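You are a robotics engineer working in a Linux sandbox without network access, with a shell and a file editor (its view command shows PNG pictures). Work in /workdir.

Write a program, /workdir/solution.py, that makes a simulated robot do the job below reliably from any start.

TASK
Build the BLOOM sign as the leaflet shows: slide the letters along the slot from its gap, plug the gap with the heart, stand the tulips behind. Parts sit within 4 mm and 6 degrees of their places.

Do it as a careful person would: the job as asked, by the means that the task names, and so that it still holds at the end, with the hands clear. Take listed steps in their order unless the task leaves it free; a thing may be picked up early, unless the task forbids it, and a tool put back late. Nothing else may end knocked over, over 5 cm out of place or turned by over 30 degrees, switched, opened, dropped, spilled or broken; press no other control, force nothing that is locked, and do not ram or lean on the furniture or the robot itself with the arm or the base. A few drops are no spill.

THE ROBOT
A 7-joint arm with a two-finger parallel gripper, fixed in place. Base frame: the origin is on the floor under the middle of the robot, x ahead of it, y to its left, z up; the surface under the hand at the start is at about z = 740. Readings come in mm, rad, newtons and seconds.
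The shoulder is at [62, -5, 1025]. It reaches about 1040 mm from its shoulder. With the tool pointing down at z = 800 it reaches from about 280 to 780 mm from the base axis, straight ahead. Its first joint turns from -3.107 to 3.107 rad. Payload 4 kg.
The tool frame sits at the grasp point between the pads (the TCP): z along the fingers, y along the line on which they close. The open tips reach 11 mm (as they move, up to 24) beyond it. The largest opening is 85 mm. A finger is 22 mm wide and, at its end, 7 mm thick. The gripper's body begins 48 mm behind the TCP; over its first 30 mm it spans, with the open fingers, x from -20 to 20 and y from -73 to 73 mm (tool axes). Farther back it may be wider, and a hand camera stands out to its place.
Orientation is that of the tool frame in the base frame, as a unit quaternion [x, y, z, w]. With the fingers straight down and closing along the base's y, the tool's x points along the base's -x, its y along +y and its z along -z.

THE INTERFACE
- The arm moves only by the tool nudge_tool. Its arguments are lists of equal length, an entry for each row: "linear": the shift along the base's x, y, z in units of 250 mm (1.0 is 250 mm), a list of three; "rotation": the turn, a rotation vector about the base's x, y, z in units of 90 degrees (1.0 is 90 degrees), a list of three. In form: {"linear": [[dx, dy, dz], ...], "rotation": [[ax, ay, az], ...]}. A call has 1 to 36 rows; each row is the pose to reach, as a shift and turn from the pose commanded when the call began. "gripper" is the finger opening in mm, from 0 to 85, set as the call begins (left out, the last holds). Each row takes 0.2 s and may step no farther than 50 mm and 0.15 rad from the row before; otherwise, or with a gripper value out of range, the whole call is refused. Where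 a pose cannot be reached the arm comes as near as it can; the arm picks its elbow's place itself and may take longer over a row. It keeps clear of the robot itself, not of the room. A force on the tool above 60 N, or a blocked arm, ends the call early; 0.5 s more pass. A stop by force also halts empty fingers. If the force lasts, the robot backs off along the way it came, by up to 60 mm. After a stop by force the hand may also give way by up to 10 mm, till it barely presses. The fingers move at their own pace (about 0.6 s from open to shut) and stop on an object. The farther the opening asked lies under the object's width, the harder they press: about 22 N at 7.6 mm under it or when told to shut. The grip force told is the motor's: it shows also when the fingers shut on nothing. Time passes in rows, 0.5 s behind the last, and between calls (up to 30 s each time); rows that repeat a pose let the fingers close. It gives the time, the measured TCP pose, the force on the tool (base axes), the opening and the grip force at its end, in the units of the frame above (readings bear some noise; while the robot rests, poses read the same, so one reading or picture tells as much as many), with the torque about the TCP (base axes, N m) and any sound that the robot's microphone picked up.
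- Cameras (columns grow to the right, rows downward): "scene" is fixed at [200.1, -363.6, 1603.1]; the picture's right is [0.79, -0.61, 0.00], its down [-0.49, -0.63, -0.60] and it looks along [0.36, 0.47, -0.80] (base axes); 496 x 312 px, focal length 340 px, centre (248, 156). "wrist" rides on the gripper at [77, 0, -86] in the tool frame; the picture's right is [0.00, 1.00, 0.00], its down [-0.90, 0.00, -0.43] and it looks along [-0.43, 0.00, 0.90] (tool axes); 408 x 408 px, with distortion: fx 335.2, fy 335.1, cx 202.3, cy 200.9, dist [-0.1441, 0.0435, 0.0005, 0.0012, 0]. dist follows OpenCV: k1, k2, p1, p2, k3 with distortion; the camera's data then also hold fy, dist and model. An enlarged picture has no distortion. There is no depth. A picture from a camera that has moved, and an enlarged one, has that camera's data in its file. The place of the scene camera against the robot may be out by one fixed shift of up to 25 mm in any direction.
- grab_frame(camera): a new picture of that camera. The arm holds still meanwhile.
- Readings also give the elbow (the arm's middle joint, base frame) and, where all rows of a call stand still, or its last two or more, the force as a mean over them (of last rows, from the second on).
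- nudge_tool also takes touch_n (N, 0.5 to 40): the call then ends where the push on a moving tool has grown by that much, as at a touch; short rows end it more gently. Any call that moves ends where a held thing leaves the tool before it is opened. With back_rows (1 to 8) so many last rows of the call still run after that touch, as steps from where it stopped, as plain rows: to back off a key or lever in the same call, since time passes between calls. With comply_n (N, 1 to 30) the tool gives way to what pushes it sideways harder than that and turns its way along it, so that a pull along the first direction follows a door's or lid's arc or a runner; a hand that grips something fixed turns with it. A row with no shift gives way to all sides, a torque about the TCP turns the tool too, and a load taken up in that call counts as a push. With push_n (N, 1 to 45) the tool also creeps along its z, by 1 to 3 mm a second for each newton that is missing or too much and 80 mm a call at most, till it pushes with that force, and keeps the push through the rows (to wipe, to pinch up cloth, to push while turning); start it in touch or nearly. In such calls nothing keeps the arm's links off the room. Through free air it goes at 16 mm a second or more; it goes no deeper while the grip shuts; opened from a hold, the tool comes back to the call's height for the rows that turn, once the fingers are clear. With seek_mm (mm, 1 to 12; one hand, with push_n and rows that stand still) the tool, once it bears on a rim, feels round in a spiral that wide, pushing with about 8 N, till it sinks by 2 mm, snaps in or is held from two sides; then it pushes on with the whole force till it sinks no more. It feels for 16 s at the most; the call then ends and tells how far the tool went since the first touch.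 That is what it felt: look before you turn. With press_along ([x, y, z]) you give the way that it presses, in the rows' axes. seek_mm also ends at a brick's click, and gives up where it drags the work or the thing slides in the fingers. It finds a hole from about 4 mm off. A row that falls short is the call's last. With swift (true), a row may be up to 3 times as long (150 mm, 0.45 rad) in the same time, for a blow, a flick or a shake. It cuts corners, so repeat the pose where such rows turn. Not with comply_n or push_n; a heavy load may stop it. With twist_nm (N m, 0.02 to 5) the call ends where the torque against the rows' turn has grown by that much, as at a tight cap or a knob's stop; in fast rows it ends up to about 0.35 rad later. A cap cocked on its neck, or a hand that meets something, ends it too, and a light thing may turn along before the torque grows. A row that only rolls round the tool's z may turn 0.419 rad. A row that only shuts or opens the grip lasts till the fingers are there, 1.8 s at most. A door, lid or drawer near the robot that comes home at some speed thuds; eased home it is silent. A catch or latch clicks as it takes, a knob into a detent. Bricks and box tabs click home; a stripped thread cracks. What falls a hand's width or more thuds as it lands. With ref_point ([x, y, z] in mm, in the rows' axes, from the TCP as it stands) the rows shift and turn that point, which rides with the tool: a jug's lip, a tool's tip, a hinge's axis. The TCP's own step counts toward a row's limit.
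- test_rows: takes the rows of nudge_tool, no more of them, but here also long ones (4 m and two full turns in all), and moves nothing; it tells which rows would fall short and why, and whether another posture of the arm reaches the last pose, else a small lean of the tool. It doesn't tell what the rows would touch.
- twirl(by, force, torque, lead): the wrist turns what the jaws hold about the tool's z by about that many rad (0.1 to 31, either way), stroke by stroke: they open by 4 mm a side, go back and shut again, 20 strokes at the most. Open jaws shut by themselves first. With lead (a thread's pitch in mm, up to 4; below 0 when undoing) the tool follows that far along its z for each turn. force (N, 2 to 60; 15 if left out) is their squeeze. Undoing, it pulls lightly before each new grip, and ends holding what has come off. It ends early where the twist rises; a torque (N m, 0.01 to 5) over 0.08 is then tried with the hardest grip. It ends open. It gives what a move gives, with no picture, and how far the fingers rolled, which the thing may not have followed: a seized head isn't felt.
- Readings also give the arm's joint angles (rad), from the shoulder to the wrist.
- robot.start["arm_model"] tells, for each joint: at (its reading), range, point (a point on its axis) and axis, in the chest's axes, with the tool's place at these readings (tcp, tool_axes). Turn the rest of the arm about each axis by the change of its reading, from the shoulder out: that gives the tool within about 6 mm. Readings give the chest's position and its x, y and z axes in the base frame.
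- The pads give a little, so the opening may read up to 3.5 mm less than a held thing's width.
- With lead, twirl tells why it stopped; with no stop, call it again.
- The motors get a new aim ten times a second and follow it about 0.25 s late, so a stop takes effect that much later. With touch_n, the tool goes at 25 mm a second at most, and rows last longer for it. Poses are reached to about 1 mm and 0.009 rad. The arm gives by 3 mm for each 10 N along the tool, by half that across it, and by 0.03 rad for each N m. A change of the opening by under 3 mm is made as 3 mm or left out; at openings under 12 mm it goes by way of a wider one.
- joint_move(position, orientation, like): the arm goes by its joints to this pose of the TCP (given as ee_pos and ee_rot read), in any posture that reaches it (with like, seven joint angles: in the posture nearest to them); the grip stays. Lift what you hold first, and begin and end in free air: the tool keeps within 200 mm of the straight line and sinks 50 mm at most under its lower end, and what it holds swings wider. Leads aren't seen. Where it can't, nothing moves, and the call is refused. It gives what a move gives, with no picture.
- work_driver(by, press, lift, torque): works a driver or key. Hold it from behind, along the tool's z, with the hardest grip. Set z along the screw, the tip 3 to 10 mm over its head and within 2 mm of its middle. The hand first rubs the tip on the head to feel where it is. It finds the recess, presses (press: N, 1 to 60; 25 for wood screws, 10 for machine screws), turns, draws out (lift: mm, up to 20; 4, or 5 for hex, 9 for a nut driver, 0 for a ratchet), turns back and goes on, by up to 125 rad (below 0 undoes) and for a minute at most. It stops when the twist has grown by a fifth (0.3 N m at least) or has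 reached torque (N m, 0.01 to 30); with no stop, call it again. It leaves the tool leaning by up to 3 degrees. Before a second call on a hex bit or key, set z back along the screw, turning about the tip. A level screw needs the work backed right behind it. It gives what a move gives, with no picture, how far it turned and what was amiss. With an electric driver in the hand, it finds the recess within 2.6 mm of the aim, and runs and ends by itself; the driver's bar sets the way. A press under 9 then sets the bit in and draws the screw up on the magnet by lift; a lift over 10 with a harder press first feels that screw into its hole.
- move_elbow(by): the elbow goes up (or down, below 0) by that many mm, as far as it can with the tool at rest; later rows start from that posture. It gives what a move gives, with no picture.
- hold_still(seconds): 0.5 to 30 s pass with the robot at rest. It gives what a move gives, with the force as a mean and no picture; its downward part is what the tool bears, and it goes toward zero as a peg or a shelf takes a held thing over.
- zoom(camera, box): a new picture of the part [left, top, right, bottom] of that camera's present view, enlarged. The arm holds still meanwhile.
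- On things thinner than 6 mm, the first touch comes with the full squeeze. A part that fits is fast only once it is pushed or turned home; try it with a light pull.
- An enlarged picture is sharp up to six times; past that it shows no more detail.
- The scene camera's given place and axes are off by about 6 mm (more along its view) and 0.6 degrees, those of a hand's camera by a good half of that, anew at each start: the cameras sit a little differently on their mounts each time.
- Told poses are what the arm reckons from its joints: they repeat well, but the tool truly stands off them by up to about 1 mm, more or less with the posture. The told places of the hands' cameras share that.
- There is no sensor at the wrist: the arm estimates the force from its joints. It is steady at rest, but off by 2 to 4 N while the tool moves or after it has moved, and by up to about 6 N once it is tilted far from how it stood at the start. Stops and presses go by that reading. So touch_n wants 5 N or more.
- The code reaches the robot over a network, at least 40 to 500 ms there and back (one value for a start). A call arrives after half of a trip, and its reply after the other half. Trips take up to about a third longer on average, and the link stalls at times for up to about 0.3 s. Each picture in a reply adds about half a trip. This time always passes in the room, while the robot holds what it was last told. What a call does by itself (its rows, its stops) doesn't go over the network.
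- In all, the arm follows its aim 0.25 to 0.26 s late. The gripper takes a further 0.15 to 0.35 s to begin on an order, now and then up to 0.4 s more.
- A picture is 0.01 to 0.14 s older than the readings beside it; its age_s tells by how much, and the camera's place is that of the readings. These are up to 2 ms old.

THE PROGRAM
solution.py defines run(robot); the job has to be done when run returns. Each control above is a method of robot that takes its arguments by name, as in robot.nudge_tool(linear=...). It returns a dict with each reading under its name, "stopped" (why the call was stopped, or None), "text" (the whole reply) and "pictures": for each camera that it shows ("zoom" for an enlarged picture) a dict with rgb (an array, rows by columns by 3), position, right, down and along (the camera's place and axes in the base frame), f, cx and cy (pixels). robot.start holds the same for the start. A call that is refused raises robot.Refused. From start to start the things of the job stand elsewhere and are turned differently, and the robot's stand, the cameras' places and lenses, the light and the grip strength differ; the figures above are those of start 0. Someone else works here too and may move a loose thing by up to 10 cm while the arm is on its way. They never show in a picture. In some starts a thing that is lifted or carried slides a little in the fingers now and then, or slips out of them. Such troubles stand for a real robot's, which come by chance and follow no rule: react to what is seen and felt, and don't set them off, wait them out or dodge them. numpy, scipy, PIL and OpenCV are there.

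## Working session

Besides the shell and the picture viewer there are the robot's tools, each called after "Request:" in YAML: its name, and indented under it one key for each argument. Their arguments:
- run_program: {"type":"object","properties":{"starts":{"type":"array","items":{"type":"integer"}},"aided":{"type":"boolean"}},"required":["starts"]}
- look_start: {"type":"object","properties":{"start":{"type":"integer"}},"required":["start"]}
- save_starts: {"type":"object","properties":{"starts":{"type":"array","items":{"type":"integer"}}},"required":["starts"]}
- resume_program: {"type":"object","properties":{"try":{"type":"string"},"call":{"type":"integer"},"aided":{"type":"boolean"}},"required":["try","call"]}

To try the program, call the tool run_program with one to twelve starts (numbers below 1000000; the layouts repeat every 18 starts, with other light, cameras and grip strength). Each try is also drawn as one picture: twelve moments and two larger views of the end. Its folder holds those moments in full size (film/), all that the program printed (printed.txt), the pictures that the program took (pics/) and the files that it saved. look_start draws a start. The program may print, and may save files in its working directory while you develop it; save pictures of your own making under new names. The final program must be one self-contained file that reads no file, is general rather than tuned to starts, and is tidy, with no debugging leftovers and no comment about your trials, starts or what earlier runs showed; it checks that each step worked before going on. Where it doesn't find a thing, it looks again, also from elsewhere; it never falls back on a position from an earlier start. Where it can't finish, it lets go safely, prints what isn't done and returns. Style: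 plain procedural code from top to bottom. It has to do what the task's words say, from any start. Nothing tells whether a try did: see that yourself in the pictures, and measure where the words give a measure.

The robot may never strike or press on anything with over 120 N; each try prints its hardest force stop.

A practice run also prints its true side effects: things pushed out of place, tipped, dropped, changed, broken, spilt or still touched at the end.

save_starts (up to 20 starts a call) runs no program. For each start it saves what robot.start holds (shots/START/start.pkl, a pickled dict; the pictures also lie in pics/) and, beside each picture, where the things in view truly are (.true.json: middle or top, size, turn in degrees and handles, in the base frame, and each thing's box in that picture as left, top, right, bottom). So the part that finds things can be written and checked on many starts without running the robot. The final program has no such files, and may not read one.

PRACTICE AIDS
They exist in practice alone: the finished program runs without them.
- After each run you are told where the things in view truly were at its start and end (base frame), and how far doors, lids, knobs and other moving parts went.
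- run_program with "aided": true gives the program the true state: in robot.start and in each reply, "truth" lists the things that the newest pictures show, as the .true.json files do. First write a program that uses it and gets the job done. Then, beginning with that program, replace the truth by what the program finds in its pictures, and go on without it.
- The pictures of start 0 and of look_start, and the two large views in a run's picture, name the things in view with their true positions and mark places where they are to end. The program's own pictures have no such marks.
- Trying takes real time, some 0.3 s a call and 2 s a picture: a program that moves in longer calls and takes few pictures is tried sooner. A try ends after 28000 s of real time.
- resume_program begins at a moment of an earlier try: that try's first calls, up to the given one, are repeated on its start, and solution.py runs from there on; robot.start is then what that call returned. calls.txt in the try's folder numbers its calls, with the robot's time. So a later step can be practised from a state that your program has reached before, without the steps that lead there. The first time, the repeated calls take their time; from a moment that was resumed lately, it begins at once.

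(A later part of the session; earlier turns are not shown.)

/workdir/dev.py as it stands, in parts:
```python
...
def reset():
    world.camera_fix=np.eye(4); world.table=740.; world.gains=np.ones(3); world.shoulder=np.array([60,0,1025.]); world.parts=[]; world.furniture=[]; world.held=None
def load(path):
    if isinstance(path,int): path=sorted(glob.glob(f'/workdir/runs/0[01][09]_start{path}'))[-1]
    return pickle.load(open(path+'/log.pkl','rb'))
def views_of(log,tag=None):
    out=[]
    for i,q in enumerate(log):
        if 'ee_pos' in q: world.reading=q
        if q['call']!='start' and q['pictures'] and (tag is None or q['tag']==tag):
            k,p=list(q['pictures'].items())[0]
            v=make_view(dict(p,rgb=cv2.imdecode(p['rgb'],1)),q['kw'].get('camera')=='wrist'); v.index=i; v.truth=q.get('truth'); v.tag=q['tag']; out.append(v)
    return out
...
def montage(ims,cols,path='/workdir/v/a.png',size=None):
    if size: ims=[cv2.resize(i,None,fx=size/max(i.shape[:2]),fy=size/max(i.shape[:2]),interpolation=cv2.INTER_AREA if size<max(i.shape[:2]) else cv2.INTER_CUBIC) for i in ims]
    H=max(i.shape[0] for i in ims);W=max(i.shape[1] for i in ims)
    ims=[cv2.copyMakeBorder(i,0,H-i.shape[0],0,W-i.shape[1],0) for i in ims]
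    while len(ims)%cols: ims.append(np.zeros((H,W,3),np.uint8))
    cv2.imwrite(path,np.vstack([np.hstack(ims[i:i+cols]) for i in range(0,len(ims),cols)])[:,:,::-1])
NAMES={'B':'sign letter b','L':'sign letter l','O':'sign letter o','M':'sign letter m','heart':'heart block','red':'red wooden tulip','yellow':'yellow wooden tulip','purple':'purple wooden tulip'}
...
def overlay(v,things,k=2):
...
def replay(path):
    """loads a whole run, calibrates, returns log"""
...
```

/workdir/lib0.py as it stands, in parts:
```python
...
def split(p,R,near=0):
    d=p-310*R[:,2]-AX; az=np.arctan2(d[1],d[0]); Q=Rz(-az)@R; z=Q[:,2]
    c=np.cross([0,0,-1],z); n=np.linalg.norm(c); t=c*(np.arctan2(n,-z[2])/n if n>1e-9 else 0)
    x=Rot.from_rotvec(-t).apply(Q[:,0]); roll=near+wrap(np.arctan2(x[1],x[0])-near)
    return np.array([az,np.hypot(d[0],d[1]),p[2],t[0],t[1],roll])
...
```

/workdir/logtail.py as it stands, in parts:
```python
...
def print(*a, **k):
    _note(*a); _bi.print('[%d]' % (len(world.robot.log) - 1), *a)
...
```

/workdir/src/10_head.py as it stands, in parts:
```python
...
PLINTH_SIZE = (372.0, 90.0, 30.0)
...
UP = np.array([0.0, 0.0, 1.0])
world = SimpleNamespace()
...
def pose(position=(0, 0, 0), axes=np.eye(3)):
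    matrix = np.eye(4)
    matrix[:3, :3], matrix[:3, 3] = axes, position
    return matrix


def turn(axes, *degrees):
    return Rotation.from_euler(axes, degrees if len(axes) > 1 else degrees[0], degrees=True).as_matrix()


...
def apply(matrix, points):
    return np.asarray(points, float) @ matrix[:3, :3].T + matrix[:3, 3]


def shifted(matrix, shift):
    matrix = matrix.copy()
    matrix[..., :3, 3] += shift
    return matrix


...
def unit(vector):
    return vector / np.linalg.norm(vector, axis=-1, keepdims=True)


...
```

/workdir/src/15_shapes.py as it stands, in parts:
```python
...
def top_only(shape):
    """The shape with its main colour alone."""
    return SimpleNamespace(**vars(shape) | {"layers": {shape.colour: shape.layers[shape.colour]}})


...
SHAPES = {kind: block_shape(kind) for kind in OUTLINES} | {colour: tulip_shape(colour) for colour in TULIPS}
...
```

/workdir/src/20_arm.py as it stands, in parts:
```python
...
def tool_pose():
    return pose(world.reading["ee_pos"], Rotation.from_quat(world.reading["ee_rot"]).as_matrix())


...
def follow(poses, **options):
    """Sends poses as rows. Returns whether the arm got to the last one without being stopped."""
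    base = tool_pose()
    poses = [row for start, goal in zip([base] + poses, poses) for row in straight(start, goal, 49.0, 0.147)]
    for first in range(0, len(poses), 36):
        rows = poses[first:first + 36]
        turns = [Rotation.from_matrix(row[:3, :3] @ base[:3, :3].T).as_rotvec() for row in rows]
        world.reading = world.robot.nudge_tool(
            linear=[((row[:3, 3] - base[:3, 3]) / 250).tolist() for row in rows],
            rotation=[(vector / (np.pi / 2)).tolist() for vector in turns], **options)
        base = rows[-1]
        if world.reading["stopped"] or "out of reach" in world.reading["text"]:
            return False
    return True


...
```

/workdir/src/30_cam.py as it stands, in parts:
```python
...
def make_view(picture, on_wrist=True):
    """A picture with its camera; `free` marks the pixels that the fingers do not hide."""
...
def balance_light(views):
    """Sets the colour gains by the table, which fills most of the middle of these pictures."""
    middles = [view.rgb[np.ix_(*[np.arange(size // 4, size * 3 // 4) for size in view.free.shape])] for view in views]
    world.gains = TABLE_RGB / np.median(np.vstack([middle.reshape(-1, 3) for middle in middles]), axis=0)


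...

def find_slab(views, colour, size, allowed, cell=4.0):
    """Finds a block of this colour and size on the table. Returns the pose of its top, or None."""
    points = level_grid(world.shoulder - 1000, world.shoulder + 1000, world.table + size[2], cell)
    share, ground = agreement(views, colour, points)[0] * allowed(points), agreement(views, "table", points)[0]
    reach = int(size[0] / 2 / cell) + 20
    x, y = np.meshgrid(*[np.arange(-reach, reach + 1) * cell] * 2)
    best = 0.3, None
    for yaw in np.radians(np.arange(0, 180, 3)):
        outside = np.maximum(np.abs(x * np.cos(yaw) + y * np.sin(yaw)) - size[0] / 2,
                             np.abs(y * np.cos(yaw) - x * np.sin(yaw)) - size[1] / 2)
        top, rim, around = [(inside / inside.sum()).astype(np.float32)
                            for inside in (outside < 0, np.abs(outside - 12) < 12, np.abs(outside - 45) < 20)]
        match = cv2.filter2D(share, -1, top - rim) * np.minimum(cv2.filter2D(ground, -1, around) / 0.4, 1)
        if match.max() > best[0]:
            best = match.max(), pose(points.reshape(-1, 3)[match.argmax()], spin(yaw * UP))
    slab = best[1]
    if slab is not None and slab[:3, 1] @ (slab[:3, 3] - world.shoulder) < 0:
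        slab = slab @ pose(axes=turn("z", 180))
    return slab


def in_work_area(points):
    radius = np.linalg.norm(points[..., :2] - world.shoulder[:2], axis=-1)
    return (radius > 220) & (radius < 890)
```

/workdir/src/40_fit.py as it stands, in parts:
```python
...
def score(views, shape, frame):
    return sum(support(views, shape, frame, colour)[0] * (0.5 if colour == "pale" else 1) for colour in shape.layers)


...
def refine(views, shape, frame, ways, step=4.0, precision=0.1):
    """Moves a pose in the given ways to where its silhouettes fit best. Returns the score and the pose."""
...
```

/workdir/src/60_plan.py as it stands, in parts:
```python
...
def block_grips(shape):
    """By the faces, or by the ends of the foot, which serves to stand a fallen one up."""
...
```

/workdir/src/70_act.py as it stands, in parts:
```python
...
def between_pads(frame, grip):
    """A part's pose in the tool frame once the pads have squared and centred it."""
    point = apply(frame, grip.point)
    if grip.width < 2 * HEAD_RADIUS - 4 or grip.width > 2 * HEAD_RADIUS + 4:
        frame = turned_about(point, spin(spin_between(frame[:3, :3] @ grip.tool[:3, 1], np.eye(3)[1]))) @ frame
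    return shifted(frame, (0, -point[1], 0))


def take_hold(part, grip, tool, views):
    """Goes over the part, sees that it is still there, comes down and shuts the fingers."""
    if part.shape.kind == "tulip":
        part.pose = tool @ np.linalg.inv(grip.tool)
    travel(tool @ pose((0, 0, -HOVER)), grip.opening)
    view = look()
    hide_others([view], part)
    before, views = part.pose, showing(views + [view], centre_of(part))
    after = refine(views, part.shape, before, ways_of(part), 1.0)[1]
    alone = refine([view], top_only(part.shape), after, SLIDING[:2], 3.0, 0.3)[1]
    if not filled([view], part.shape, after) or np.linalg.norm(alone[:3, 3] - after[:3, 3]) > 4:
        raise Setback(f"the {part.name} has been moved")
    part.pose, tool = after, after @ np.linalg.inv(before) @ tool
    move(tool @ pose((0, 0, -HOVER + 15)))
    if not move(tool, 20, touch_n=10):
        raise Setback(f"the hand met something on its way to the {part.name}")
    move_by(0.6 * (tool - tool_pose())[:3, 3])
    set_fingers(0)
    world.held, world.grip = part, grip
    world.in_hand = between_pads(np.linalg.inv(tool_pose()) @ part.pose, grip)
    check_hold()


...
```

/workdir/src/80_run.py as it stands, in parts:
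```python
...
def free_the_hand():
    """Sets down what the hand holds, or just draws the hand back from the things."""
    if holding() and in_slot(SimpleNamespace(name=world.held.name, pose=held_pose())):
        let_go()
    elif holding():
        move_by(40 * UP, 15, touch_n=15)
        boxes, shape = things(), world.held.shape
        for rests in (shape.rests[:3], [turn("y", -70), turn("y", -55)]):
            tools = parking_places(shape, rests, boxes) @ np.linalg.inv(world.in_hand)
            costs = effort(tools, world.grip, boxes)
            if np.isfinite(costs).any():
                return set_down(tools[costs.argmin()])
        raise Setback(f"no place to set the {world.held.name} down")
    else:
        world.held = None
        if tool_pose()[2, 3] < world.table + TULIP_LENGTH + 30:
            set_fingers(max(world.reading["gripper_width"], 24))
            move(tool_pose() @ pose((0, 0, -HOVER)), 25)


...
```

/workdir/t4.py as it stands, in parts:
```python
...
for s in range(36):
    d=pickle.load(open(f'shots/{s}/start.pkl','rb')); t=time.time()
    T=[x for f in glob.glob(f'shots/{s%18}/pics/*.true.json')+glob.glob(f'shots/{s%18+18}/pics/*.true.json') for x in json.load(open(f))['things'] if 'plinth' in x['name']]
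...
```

View /workdir/v/a.png

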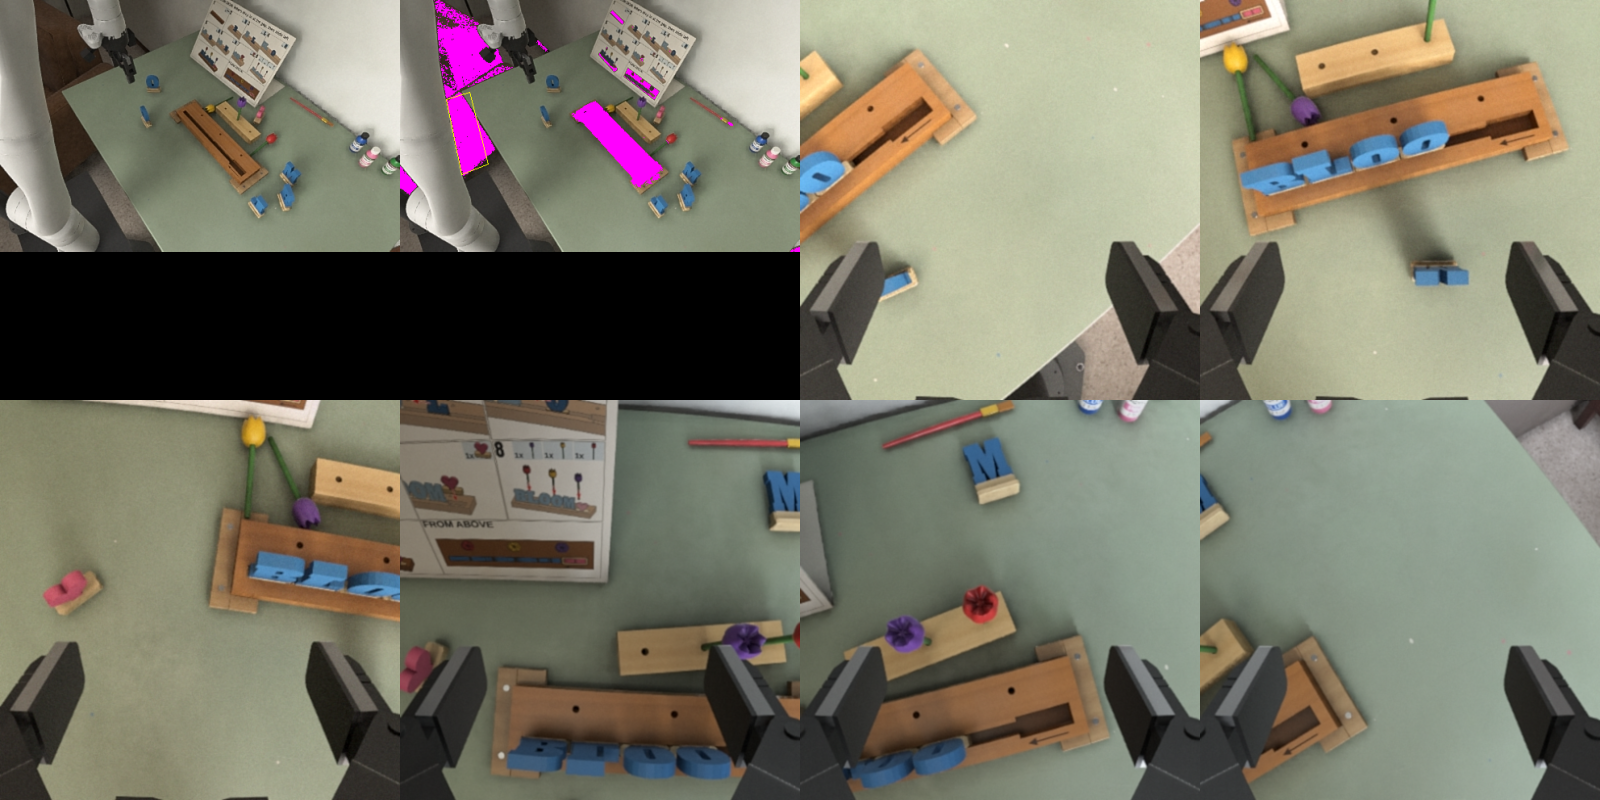

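```bash
cd /workdir; cat > t23.py <<'E'
from dev import *
# collect held-block views: (view, shape, nominal in-hand from truth at grip, true pose at view)
out=[]
H={'heart':30.75,'O':41.5}
for path in sorted(glob.glob('runs/014_*'))[1:]:
    log=replay(path); V=views_of(log)
    for v in V:
        q=[q for q in log[:v.index] if 'ee_pos' in q][-1]
        if not 12<q['gripper_width']<16: continue
        # last grip
        gi=max(i for i in range(v.index) if log[i]['tag']=='take_hold' and log[i]['call']=='nudge_tool'); hv=[w for w in V if w.tag=='take_hold' and w.index<gi][-1]
        world.reading=log[gi]; tool=tool_pose()
        t0=min((t for t in hv.truth if 'letter' in t['name'] or 'heart' in t['name']),key=lambda t:np.linalg.norm(tool[:3,3]-t['centre']))
        name=[k for k,n in NAMES.items() if n==t0['name']][0]
        t1=min((t for t in v.truth if t['name']==t0['name']),key=lambda t:np.linalg.norm(v.tool[:3,3]-t['centre']))
        fr=pose(t0['centre'],turn('z',t0['yaw']))@pose((0,0,-H.get(name,42)))
        g=block_grips(SHAPES[name])[0]; f=np.linalg.inv(tool)@fr
        g.tool=g.tool@pose(axes=turn('z',180*(f[1,1]*g.tool[1,1]<0)))
        inh=between_pads(f,g)
        out.append((path,v,name,inh,t1,world.gains.copy()))
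pickle.dump(out,open('v/held.pkl','wb')); print(len(out))
ims=[]
for path,v,name,inh,t1,gn in out:
    e=apply(v.tool@inh,[0,0,H.get(name,42)])-t1['centre']
    if abs(e[2])>3 or t1['tilt']>3: print(path,v.index,name,e,t1['tilt']); ims.append(overlay(v,[(SHAPES[name],v.tool@inh)],1)[60:,104:304])
montage(ims,7)
E
python t23.py
```

```text
40
runs/014_start1 143 M [-0.05  0.91 20.81] 1
runs/014_start5 96 O [-0.23 -0.37  5.9 ] 0
runs/014_start5 167 heart [-0.55 -1.51 13.48] 1
runs/014_start9 47 B [ 0.23 -0.01  4.6 ] 8
runs/014_start9 118 O [-0.25  0.27  6.2 ] 0
```

View /workdir/v/a.png

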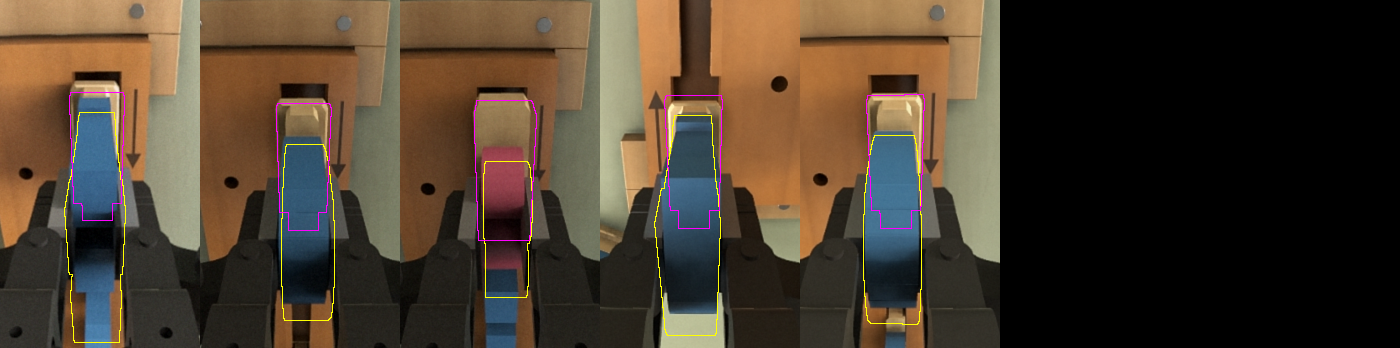

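```bash
cd /workdir; cat > t24.py <<'E'
from dev import *
out=pickle.load(open('v/held.pkl','rb')); H={'heart':30.75,'O':41.5}
reset()
mode=sys.argv[1]
R=[];ims=[]
for path,v,name,inh,t1,gn in out:
    world.gains=gn; v.masks={}; shape=SHAPES[name]; fr=v.tool@inh
    v.range=120
    if 'f' in mode: v.free[:]=1
    if 't' in mode: shape=top_only(shape)
    ways=np.array([np.r_[v.tool[:3,0],0,0,0],np.r_[v.tool[:3,2],0,0,0],np.r_[0,0,0,v.tool[:3,1]]])
    if '2' in mode:
        # slide down and turn about the pads
        lever = np.linalg.norm(shape.points - shape.middle, axis=1).max() * 0.6
        ax=v.tool[:3,1]; ways=np.array([np.r_[-UP,0,0,0],np.r_[np.cross(ax,apply(fr,shape.middle)-apply(v.tool,[0,0,13]))/lever,ax]])
    if 'y' in mode: ways=np.vstack([ways,np.r_[v.tool[:3,1],0,0,0]])
    s0=score([v],shape,fr)
    s,f=max((refine([v],shape,shifted(fr,-d*UP),ways,5,0.1) for d in (0,14)),key=lambda x:x[0])
    e0=apply(fr,[0,0,H.get(name,42)])-t1['centre']; e=apply(f,[0,0,H.get(name,42)])-t1['centre']
    e=e@np.column_stack([unit(v.tool[:3,0]*[1,1,0]),v.tool[:3,1],UP])
    tilt=np.degrees(f[:3,2]@unit(v.tool[:3,0]*[1,1,0]))
    big=abs(e0[2])>3
    R.append((name,big,e[0],e[2],tilt,t1['tilt'],s/s0))
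    if big: print('  slid',name,e,round(tilt,1),t1['tilt'],round(s/s0,2))
for n in ('B','L','O','M','heart'):
    a=np.array([r[2:] for r in R if r[0]==n and not r[1]]); print(n,len(a),'x',a[:,0].round(1),'z',a[:,1].round(1),'tilt',a[:,2].round(0))
E
for m in a 2 2fy; do echo == $m; python t24.py $m; done
```

```text
== a
  slid M [ 3.81  0.56 20.64] -1.0 1 1.05
  slid O [-0.55  0.2  -1.82] -1.4 0 1.17
  slid heart [-0.96  0.56 -3.23] -1.9 1 1.49
  slid B [-1.62  0.27 -2.65] 6.4 8 1.19
  slid O [-2.57  0.22 -2.17] -1.1 0 1.12
B 6 x [ 1.8  2.  -3.1 -1.7 -2.5 -3.6] z [ 6.4  3.2 -1.9 -3.4 -2.1 -1.4] tilt [10.  0. -2. -1. -1. -2.]
L 7 x [ 9.1 -1.1 -1.1 -0.2 -0.7 -0.  -1. ] z [ 6.9  0.2 -1.5  0.5 -1.3  3.1 -3. ] tilt [24. -1. -1. -0. -0. -2. -0.]
O 12 x [ 0.1 -4.4 -0.9 -0.4 -1.2 -0.3 -1.3 -1.2 -1.4 -0.9 -2.9 -2.1] z [ 8.7 13.5 -0.7 -0.6 -1.3 -0.1 -1.7 -0.5 -1.1 -0.3 -8.4 -1. ] tilt [ 26.  41.  -3.  -1.  -1.  -1.  -2.  -1.  -1.  -2. -49.  -1.]
M 5 x [-4.  -0.6 -1.1 -0.1 -1.9] z [-3.4 -2.7 -2.6  1.9 -4.4] tilt [-2. -1. -1. -3. -1.]
heart 5 x [-0.9 -4.2 -1.  -0.2 -1.9] z [-2.3 -3.7 -3.2 -1.2 -1.1] tilt [-2.  4. -1. -3. -0.]
== 2
  slid M [-0.11  0.57 18.98] -8.5 1 1.03
  slid O [ 0.39  0.23 -1.09] -0.4 0 1.16
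  slid heart [1.95 0.56 0.17] -3.3 1 1.45
  slid B [-0.44  0.24 -1.19] 7.7 8 1.18
  slid O [-0.39  0.25  0.76] 2.0 0 1.11
B 6 x [ 0.   0.1 -0.2 -1.  -0.2 -0.1] z [ 2.5  0.3  1.  -2.2  0.1  1.4] tilt [ 8. -0.  4. -0.  3.  3.]
L 7 x [-1.  -0.7 -0.2  0.8 -0.2  0.4  0.4] z [ 2.1  0.2 -0.9  2.  -0.8  4.  -0.7] tilt [ 9.  0.  0.  0. -0. -1.  1.]
O 12 x [-3.1 -2.4 -0.3  0.   0.3  0.2  1.7 -0.8  0.4 -0.1 -0.2 -0.4] z [12.2 10.9 -0.  -0.3 -0.   0.6  1.6 -0.1  1.6  0.7  2.   0.8] tilt [39. 33. -1. -1.  1. -0.  1. -0.  1. -1.  1.  3.]
M 5 x [-0.   0.2 -0.3 -0.   0.5] z [ 5.5 -2.  -2.8  2.   5.6] tilt [ 3.  1.  1. -3.  1.]
heart 5 x [ 0.3 -0.2  1.   0.3 -1. ] z [-0.9  0.8 -0.8  0.  -1.3] tilt [-2.  0. -2. -1. -1.]
== 2fy
  slid M [-0.55 -0.26  3.77] -0.7 1 1.39
  slid O [ 0.36 -0.89 -1.22] 0.2 0 1.35
  slid heart [ 1.97 -0.46  0.15] -3.5 1 2.01
  slid B [-0.44  0.67 -1.22] 7.7 8 1.26
  slid O [-0.36  0.06 -0.01] 1.5 0 1.15
B 6 x [-0.   0.  -0.1 -1.  -0.2 -0. ] z [ 0.5 -1.1  0.5 -2.2  0.   1.3] tilt [ 9.  0.  2. -0.  2.  2.]
L 7 x [-0.8 -0.7 -0.2  0.7 -0.3  0.2  0.4] z [-0.5 -0.1 -1.  -0.7 -1.6  0.7 -1.3] tilt [ 6.  1.  0.  2.  1.  2. -0.]
O 12 x [-2.3 -1.6 -0.3 -0.   0.3  0.1  1.6 -0.8  0.4 -0.1  0.1 -0.3] z [ 5.3  5.1 -0.4 -0.1 -0.   0.4  1.7 -0.   1.5  0.7  1.2  0.3] tilt [25. 21. -1. -0.  1.  1.  2. -0.  2. -0. -3.  1.]
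M 5 x [ 0.2  0.3 -0.3 -0.4  0.5] z [ 1.2 -1.2 -2.1 -0.1 -0.7] tilt [-1. -0. -0.  2.  1.]
heart 5 x [ 0.3  0.2  0.9  0.4 -1. ] z [-1.   0.3 -1.3 -0.4 -1.1] tilt [-2. -3. -2. -2. -1.]
```

```bash
cd /workdir; cat >> t24.py <<'E'
E
sed -i 's/^    if big: print.*/&\n    if abs(tilt)>2.8 and not big: print(path,v.index,name,round(tilt)); ims.append(overlay(v,[(shape,f)],1)[60:,124:284]); m=np.dstack([colour_mask(v,"pale"),colour_mask(v,"pale"),colour_mask(v,shape.colour)])*255; ims.append(m.astype("u1")[60:,124:284])/' t24.py; echo 'montage(ims,12)' >> t24.py; python t24.py 2fy | grep runs
```

```text
runs/014_start1 48 B 9
runs/014_start1 71 L 6
runs/014_start1 94 O 25
runs/014_start1 118 O 21
runs/014_start16 244 heart -3
runs/014_start6 128 O -3
```

View /workdir/v/a.png

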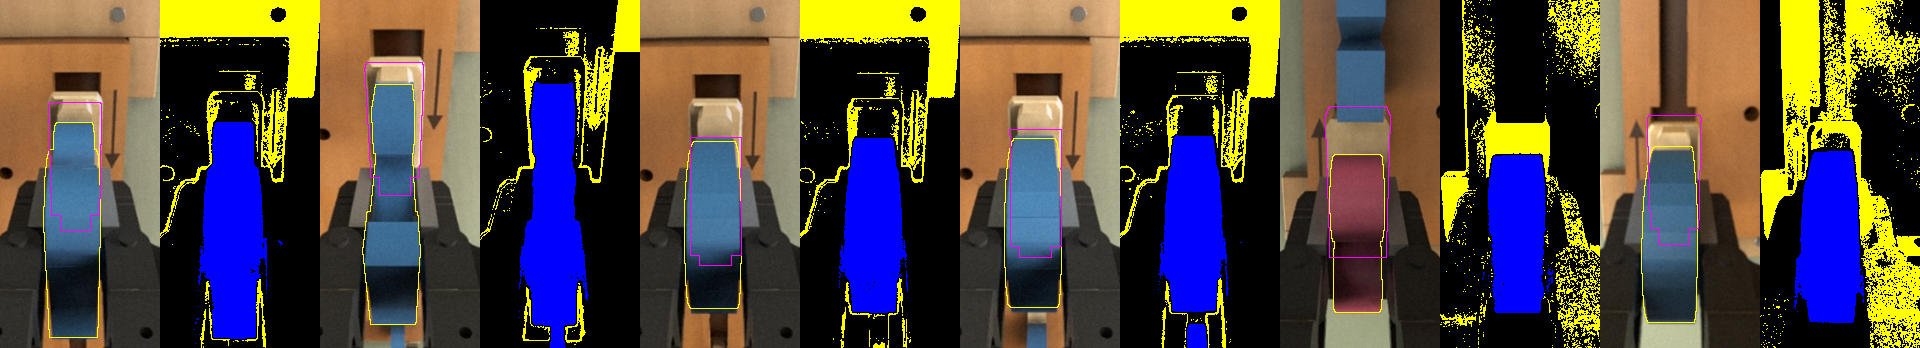

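```bash
cd /workdir; python - <<'E'
from dev import *
for path in sorted(glob.glob('runs/009_*')+glob.glob('runs/01[0-4]_*')):
    log=load(path); seen={}; tcp=[]
    for i,q in enumerate(log):
        if 'ee_pos' in q: tcp.append((i,np.array(q['ee_pos']),q['gripper_width']))
        for t in q.get('truth') or []:
            if t['name']=='sign letter o': continue
            c=np.array(t['centre'])
            if t['name'] in seen:
                j,p=seen[t['name']]
                if np.linalg.norm(c-p)>6 and not any(k>=j-3 and np.linalg.norm(e-p)<110 and w<60 for k,e,w in tcp): print(path,t['name'],j,p,i,c)
            seen[t['name']]=(i,c)
E
sed -i 's/^    v.range=120/    v.range=120; COLOURS["foot"]=(42,20,0.04,0.42); v.masks={"pale":colour_mask(v,"foot")*(v.rgb.max(2)>60)}/' t24.py; python t24.py 2fy
cat > t25.py <<'E'
from dev import *
import dev
src=open('src/30_cam.py').read(); a=src.index('def find_slab'); b=src.index('def in_work_area')
S=[]
for s in range(36):
    st=pickle.load(open(f'shots/{s}/start.pkl','rb')); S.append((s,st['pictures']['scene'],st))
for path in sorted(glob.glob('runs/01[1-4]_*')):
    log=load(path); p=log[2]['pictures']['scene']; S.append((int(path.split('start')[1]),dict(p,rgb=cv2.imdecode(p['rgb'],1)),log[0]))
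for sat in (0.4,0.7,1.0):
    exec(src[a:b].replace('/ 0.4, 1)',f'/ {sat}, 1)').replace('    slab = best[1]','    slab = best[1]; world.m=best[0]').replace('best = 0.3, None','best = 0.1, None'),globals())
    R=[]
    for s,p,st in S:
        reset(); v=make_view(p,False); balance_light([v]); r=find_slab([v],'orange',PLINTH_SIZE,in_work_area,8.0)
        tr=pickle.load(open(f'v/cal{s%18}.pkl','rb'))[0][:3,3]
        R.append((s,round(float(world.m),2),None if r is None else round(np.linalg.norm(r[:3,3]-tr))))
    print(sat,min(r[1] for r in R),[r for r in R if r[2] is None or r[2]>50])
E
python t25.py
```

```text
runs/014_start1 94 O 6
runs/014_start1 118 O 8
  slid M [-0.59 -0.27  3.2 ] -0.1 1 1.45
runs/014_start3 96 O 3
  slid O [ 0.36 -0.93 -1.22] 0.2 0 1.37
  slid heart [ 1.94 -0.55  0.17] -3.3 1 2.1
runs/014_start6 75 L 3
runs/014_start6 160 M 3
  slid B [-0.44  0.66 -1.19] 7.7 8 1.26
  slid O [-0.36 -0.19  0.03] 1.4 0 1.16
B 6 x [ 0.5 -0.  -0.1 -1.  -0.2 -0.1] z [ 0.1 -1.   0.6 -2.1  0.   1.4] tilt [2. 1. 2. 0. 2. 3.]
L 7 x [-0.5 -0.7 -0.3  0.7 -0.3  0.1  0.3] z [ 0.1 -0.2 -1.1 -1.1 -1.6  0.9 -0.3] tilt [2. 1. 1. 3. 1. 3. 2.]
O 12 x [-0.9 -0.7 -0.3 -0.   0.3  0.2  1.5 -0.8  0.4 -0.1 -0.3 -0.4] z [ 1.9  2.9 -0.4 -0.1 -0.1  0.6  1.6 -0.1  1.4  0.4  2.7  0.3] tilt [ 6.  8. -1. -0.  1. -0.  3.  0.  2.  0.  2.  2.]
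M 5 x [-0.   0.3 -0.3 -0.4  0.5] z [ 1.8 -1.3 -2.1 -0.2  0.9] tilt [ 2. -0.  0.  3.  1.]
heart 5 x [ 0.2 -0.   1.   0.4 -1. ] z [-1.1  0.5 -1.5 -0.4 -1.4] tilt [-1. -1. -2. -2. -2.]
0.4 0.48 [(0, 0.7, 568), (4, 0.48, 51), (6, 0.57, 58), (4, 0.48, 51), (0, 0.7, 568), (6, 0.58, 65)]
0.7 0.46 []
1.0 0.33 []
```

```bash
cd /workdir; sed -i 's/^    v.range=120;.*/    v.range=120; b=v.rgb*gn; v.masks={}; v.masks={"pale":((b[...,1]>float(sys.argv[2])*b[...,0])\&(b[...,0]>70)\&(b[...,0]>0.95*b[...,1])).astype("f4")}/' t24.py; for t in 0.8 0.84; do python t24.py 2fy $t | grep -v runs; done; python t24.py 2fy 0.82 | grep runs
```

```text
  slid M [-0.58 -0.24  3.67] -0.2 1 1.43
  slid O [ 0.39 -0.91 -1.25] -0.3 0 1.36
  slid heart [ 2.01 -0.57  0.69] -3.8 1 1.96
  slid B [-0.44  0.67 -1.22] 7.7 8 1.25
  slid O [-0.36 -0.02  0.15] 1.5 0 1.15
B 6 x [ 0.5  0.  -0.1 -1.  -0.2 -0. ] z [ 0.1 -1.   0.6 -2.2  0.   1.2] tilt [ 2.  0.  2. -0.  2.  2.]
L 7 x [-0.5 -0.8 -0.3  0.7 -0.4  0.1  0.4] z [ 0.  -0.2 -1.1 -1.  -1.8  1.1 -0.8] tilt [2. 2. 1. 2. 2. 2. 1.]
O 12 x [-0.5 -0.1 -0.3 -0.   0.2  0.2  1.5 -0.8  0.4 -0.2 -0.2 -0.4] z [ 1.   2.5 -0.1 -0.1 -0.1  0.5  1.6 -0.   1.4  0.6  2.5  0.3] tilt [ 2.  1. -0. -0.  1. -0.  4.  0.  2.  0.  1.  2.]
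M 5 x [ 0.   0.2 -0.3 -0.4  0.5] z [ 2.  -1.4 -2.1 -0.1  0.9] tilt [ 2.  0. -0.  3.  1.]
heart 5 x [ 0.1  0.2  0.8  0.4 -1. ] z [-0.9  0.5 -0.8 -0.4 -1.2] tilt [-1. -4. -1. -2. -1.]
  slid M [-0.55 -0.19  2.34] -0.7 1 1.48
  slid O [ 0.34 -0.93 -1.08] 0.3 0 1.37
  slid heart [ 1.65 -0.62  0.91] -1.0 1 2.07
  slid B [-0.48  0.62 -1.12] 8.4 8 1.27
  slid O [-0.44 -0.08  0.53] 3.0 0 1.15
B 6 x [ 0.5  0.  -0.1 -1.  -0.2 -0.1] z [ 0.5 -1.   0.5 -1.9  0.   1.5] tilt [2. 0. 2. 0. 4. 3.]
L 7 x [-0.5 -0.8 -0.3  0.7 -0.3  0.1  0.3] z [ 0.2 -0.1 -1.2 -1.1 -1.7  0.5 -0.3] tilt [2. 1. 1. 3. 1. 3. 2.]
O 12 x [-0.5 -0.1 -0.3 -0.   0.3  0.2  1.6 -1.   0.4 -0.1 -0.3 -0.4] z [ 1.   1.7 -0.1 -0.1 -0.1  0.5  1.5 -0.4  1.5  0.4  2.4  0.3] tilt [ 2.  1. -0. -1.  0. -0.  3.  2.  2. -0.  2.  2.]
M 5 x [ 0.   0.2 -0.3 -0.3  0.5] z [ 2.  -1.4 -2.3  0.3  0.8] tilt [2. 0. 0. 2. 1.]
heart 5 x [ 0.2  0.2  0.9  0.3 -1. ] z [-1.1  0.6 -1.3  0.1 -1.2] tilt [-1. -4. -1. -1. -1.]
runs/014_start3 96 O 3
runs/014_start5 47 B 4
runs/014_start6 160 M 3
```

View /workdir/v/a.png

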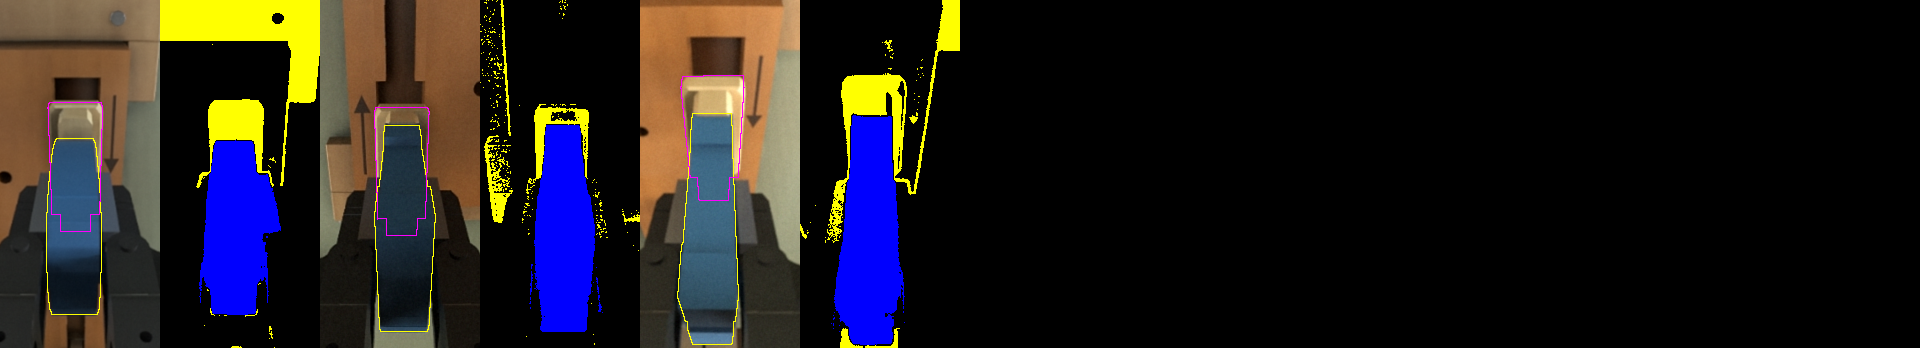

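```bash
cd /workdir; cat > t26.py <<'E'
from dev import *
out=pickle.load(open('v/held.pkl','rb')); H={'heart':30.75,'O':41.5}
reset(); R=[]
for path,v,name,inh,t1,gn in out:
    world.gains=gn; shape=SHAPES[name]; fr=v.tool@inh; v.range=120; v.free[:]=1
    b=v.rgb*gn; v.masks={"pale":((b[...,1]>0.8*b[...,0])&(b[...,0]>70)&(b[...,0]>0.95*b[...,1])).astype("f4")}
    lever = np.linalg.norm(shape.points - shape.middle, axis=1).max() * 0.6
    ax=v.tool[:3,1]; ways=np.array([np.r_[ax,0,0,0],np.r_[-UP,0,0,0],np.r_[np.cross(ax,apply(fr,shape.middle)-apply(v.tool,[0,0,13]))/lever,ax]])
    f0=refine([v],shape,fr,ways[:1],1,0.1)
    f1=max((refine([v],shape,shifted(f0[1],-d*UP),ways[:2],3,0.1) for d in (0,14)),key=lambda x:x[0])
    f2=refine([v],shape,f1[1],ways,4,0.1)
    z=lambda f:round((apply(f,[0,0,H.get(name,42)])-t1['centre'])[2],1)
    R.append((name,z(fr),z(f1[1]),round(f1[0]/f0[0],3),round(f2[0]/f1[0],3),t1['tilt']))
for r in R:
    if abs(r[1])>3 or r[3]>1.02 or r[4]>1.012: print(*r)
E
python t26.py
```

```text
O -0.3 1.3 1.022 1.007 0
O -0.3 1.9 1.041 1.004 1
M 20.8 2.7 1.362 1.001 1
O -0.6 1.8 1.028 1.009 0
L 0.1 -1.4 1.021 1.001 0
O 5.9 -1.2 1.197 1.0 0
heart 13.5 -0.2 1.68 1.01 1
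O -0.5 2.3 1.036 1.005 0
M -0.9 0.3 1.026 1.004 1
B 4.6 -3.0 1.157 1.055 8
O 6.2 0.1 1.136 1.004 0
```

```bash
cd /workdir; python - <<'E'
from dev import *
for p,a in (('runs/014_start3',146),('runs/014_start16',44)):
    log=load(p)
    for q in log[a:a+6]: print(q['call'],q.get('ee_pos'),q.get('gripper_width'),q.get('grasp_force'),q.get('time_s'),len(q['kw'].get('linear',[])))
print([(t['centre'],t['tilt']) for q in log[48:80] for t in q.get('truth') or [] if t['name']=='sign letter b'][:1])
for p in sorted(glob.glob('runs/01[34]_*')):
    J=np.array([q['joint angles'] for q in load(p) if 'joint angles' in q]); print(p[5:],J.min(0),J.max(0))
E
```

```text
nudge_tool [424.8, -680.5, 797.6] 14.0 37.8 365.6 1
nudge_tool [425.1, -680.4, 833.5] 14.0 37.5 367.7 3
nudge_tool [413.6, -658.2, 982.8] 0.0 30.6 369.4 15
move_elbow [413.9, -658.1, 982.8] 0.0 30.6 370.4 0
nudge_tool [-3.6, -427.4, 1035.0] 84.8 0.0 376.3 26
grab_frame None None None None 0
nudge_tool [465.7, -266.4, 798.6] 13.6 29.9 120.3 1
nudge_tool [464.8, -266.6, 833.8] 13.6 29.8 122.4 3
nudge_tool [537.0, -143.3, 863.8] 0.0 23.9 124.7 16
nudge_tool [537.1, -143.1, 863.7] 24.0 0.0 126.2 1
nudge_tool [536.8, -143.4, 944.1] 24.0 0.1 127.8 4
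move_elbow [536.6, -143.3, 943.6] 24.0 0.0 128.8 0
[([604.0, -236.0, 750.0], 94)]
013_start10 [-1.14 -0.03 -1.06  0.44 -0.58  0.49 -2.44] [0.47 1.24 0.21 2.31 1.02 1.83 2.24]
013_start12 [-1.07 -0.07 -1.16  0.46 -1.16  0.49 -2.13] [0.94 1.28 1.16 2.12 0.56 1.86 2.98]
013_start2 [-0.96 -0.03 -0.96  0.43 -0.57  0.45 -2.42] [0.6  1.27 0.3  2.09 0.95 1.82 2.15]
013_start7 [-0.94 -0.05 -0.61  0.46 -0.81  0.42 -2.76] [1.13 1.39 0.7  2.32 0.8  1.72 2.29]
014_start0 [ 0.46 -1.05 -0.65  1.53 -0.05  0.5  -1.25] [3.07 0.34 2.01 2.13 1.52 1.4  2.39]
014_start1 [-1.91 -0.07 -0.68  0.51 -1.02  0.48 -2.24] [-0.13  1.24  0.93  2.12  0.6   1.88  2.43]
014_start15 [-1.29 -0.03 -1.14  0.47 -0.53  0.49 -2.44] [0.37 1.45 0.23 2.1  1.01 1.75 2.56]
014_start16 [-0.62 -0.05 -0.95  0.46 -0.85  0.37 -2.5 ] [1.47 1.23 0.64 2.31 1.08 1.76 2.29]
014_start3 [-1.93 -0.03 -0.88  0.41 -0.61  0.49 -2.42] [-0.26  1.21  0.28  2.11  1.02  1.8   2.2 ]
014_start5 [-0.6  -0.05 -0.67  0.47 -0.76  0.46 -2.48] [1.09 1.27 0.69 2.3  0.98 1.74 2.36]
014_start6 [-1.96 -0.07 -0.53  0.47 -1.04  0.47 -2.29] [-0.1   1.28  0.89  2.22  0.71  1.86  2.43]
014_start9 [-1.03 -0.04 -1.7   0.44 -0.74  0.49 -2.21] [0.65 1.17 0.78 2.11 0.81 1.72 3.02]
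```

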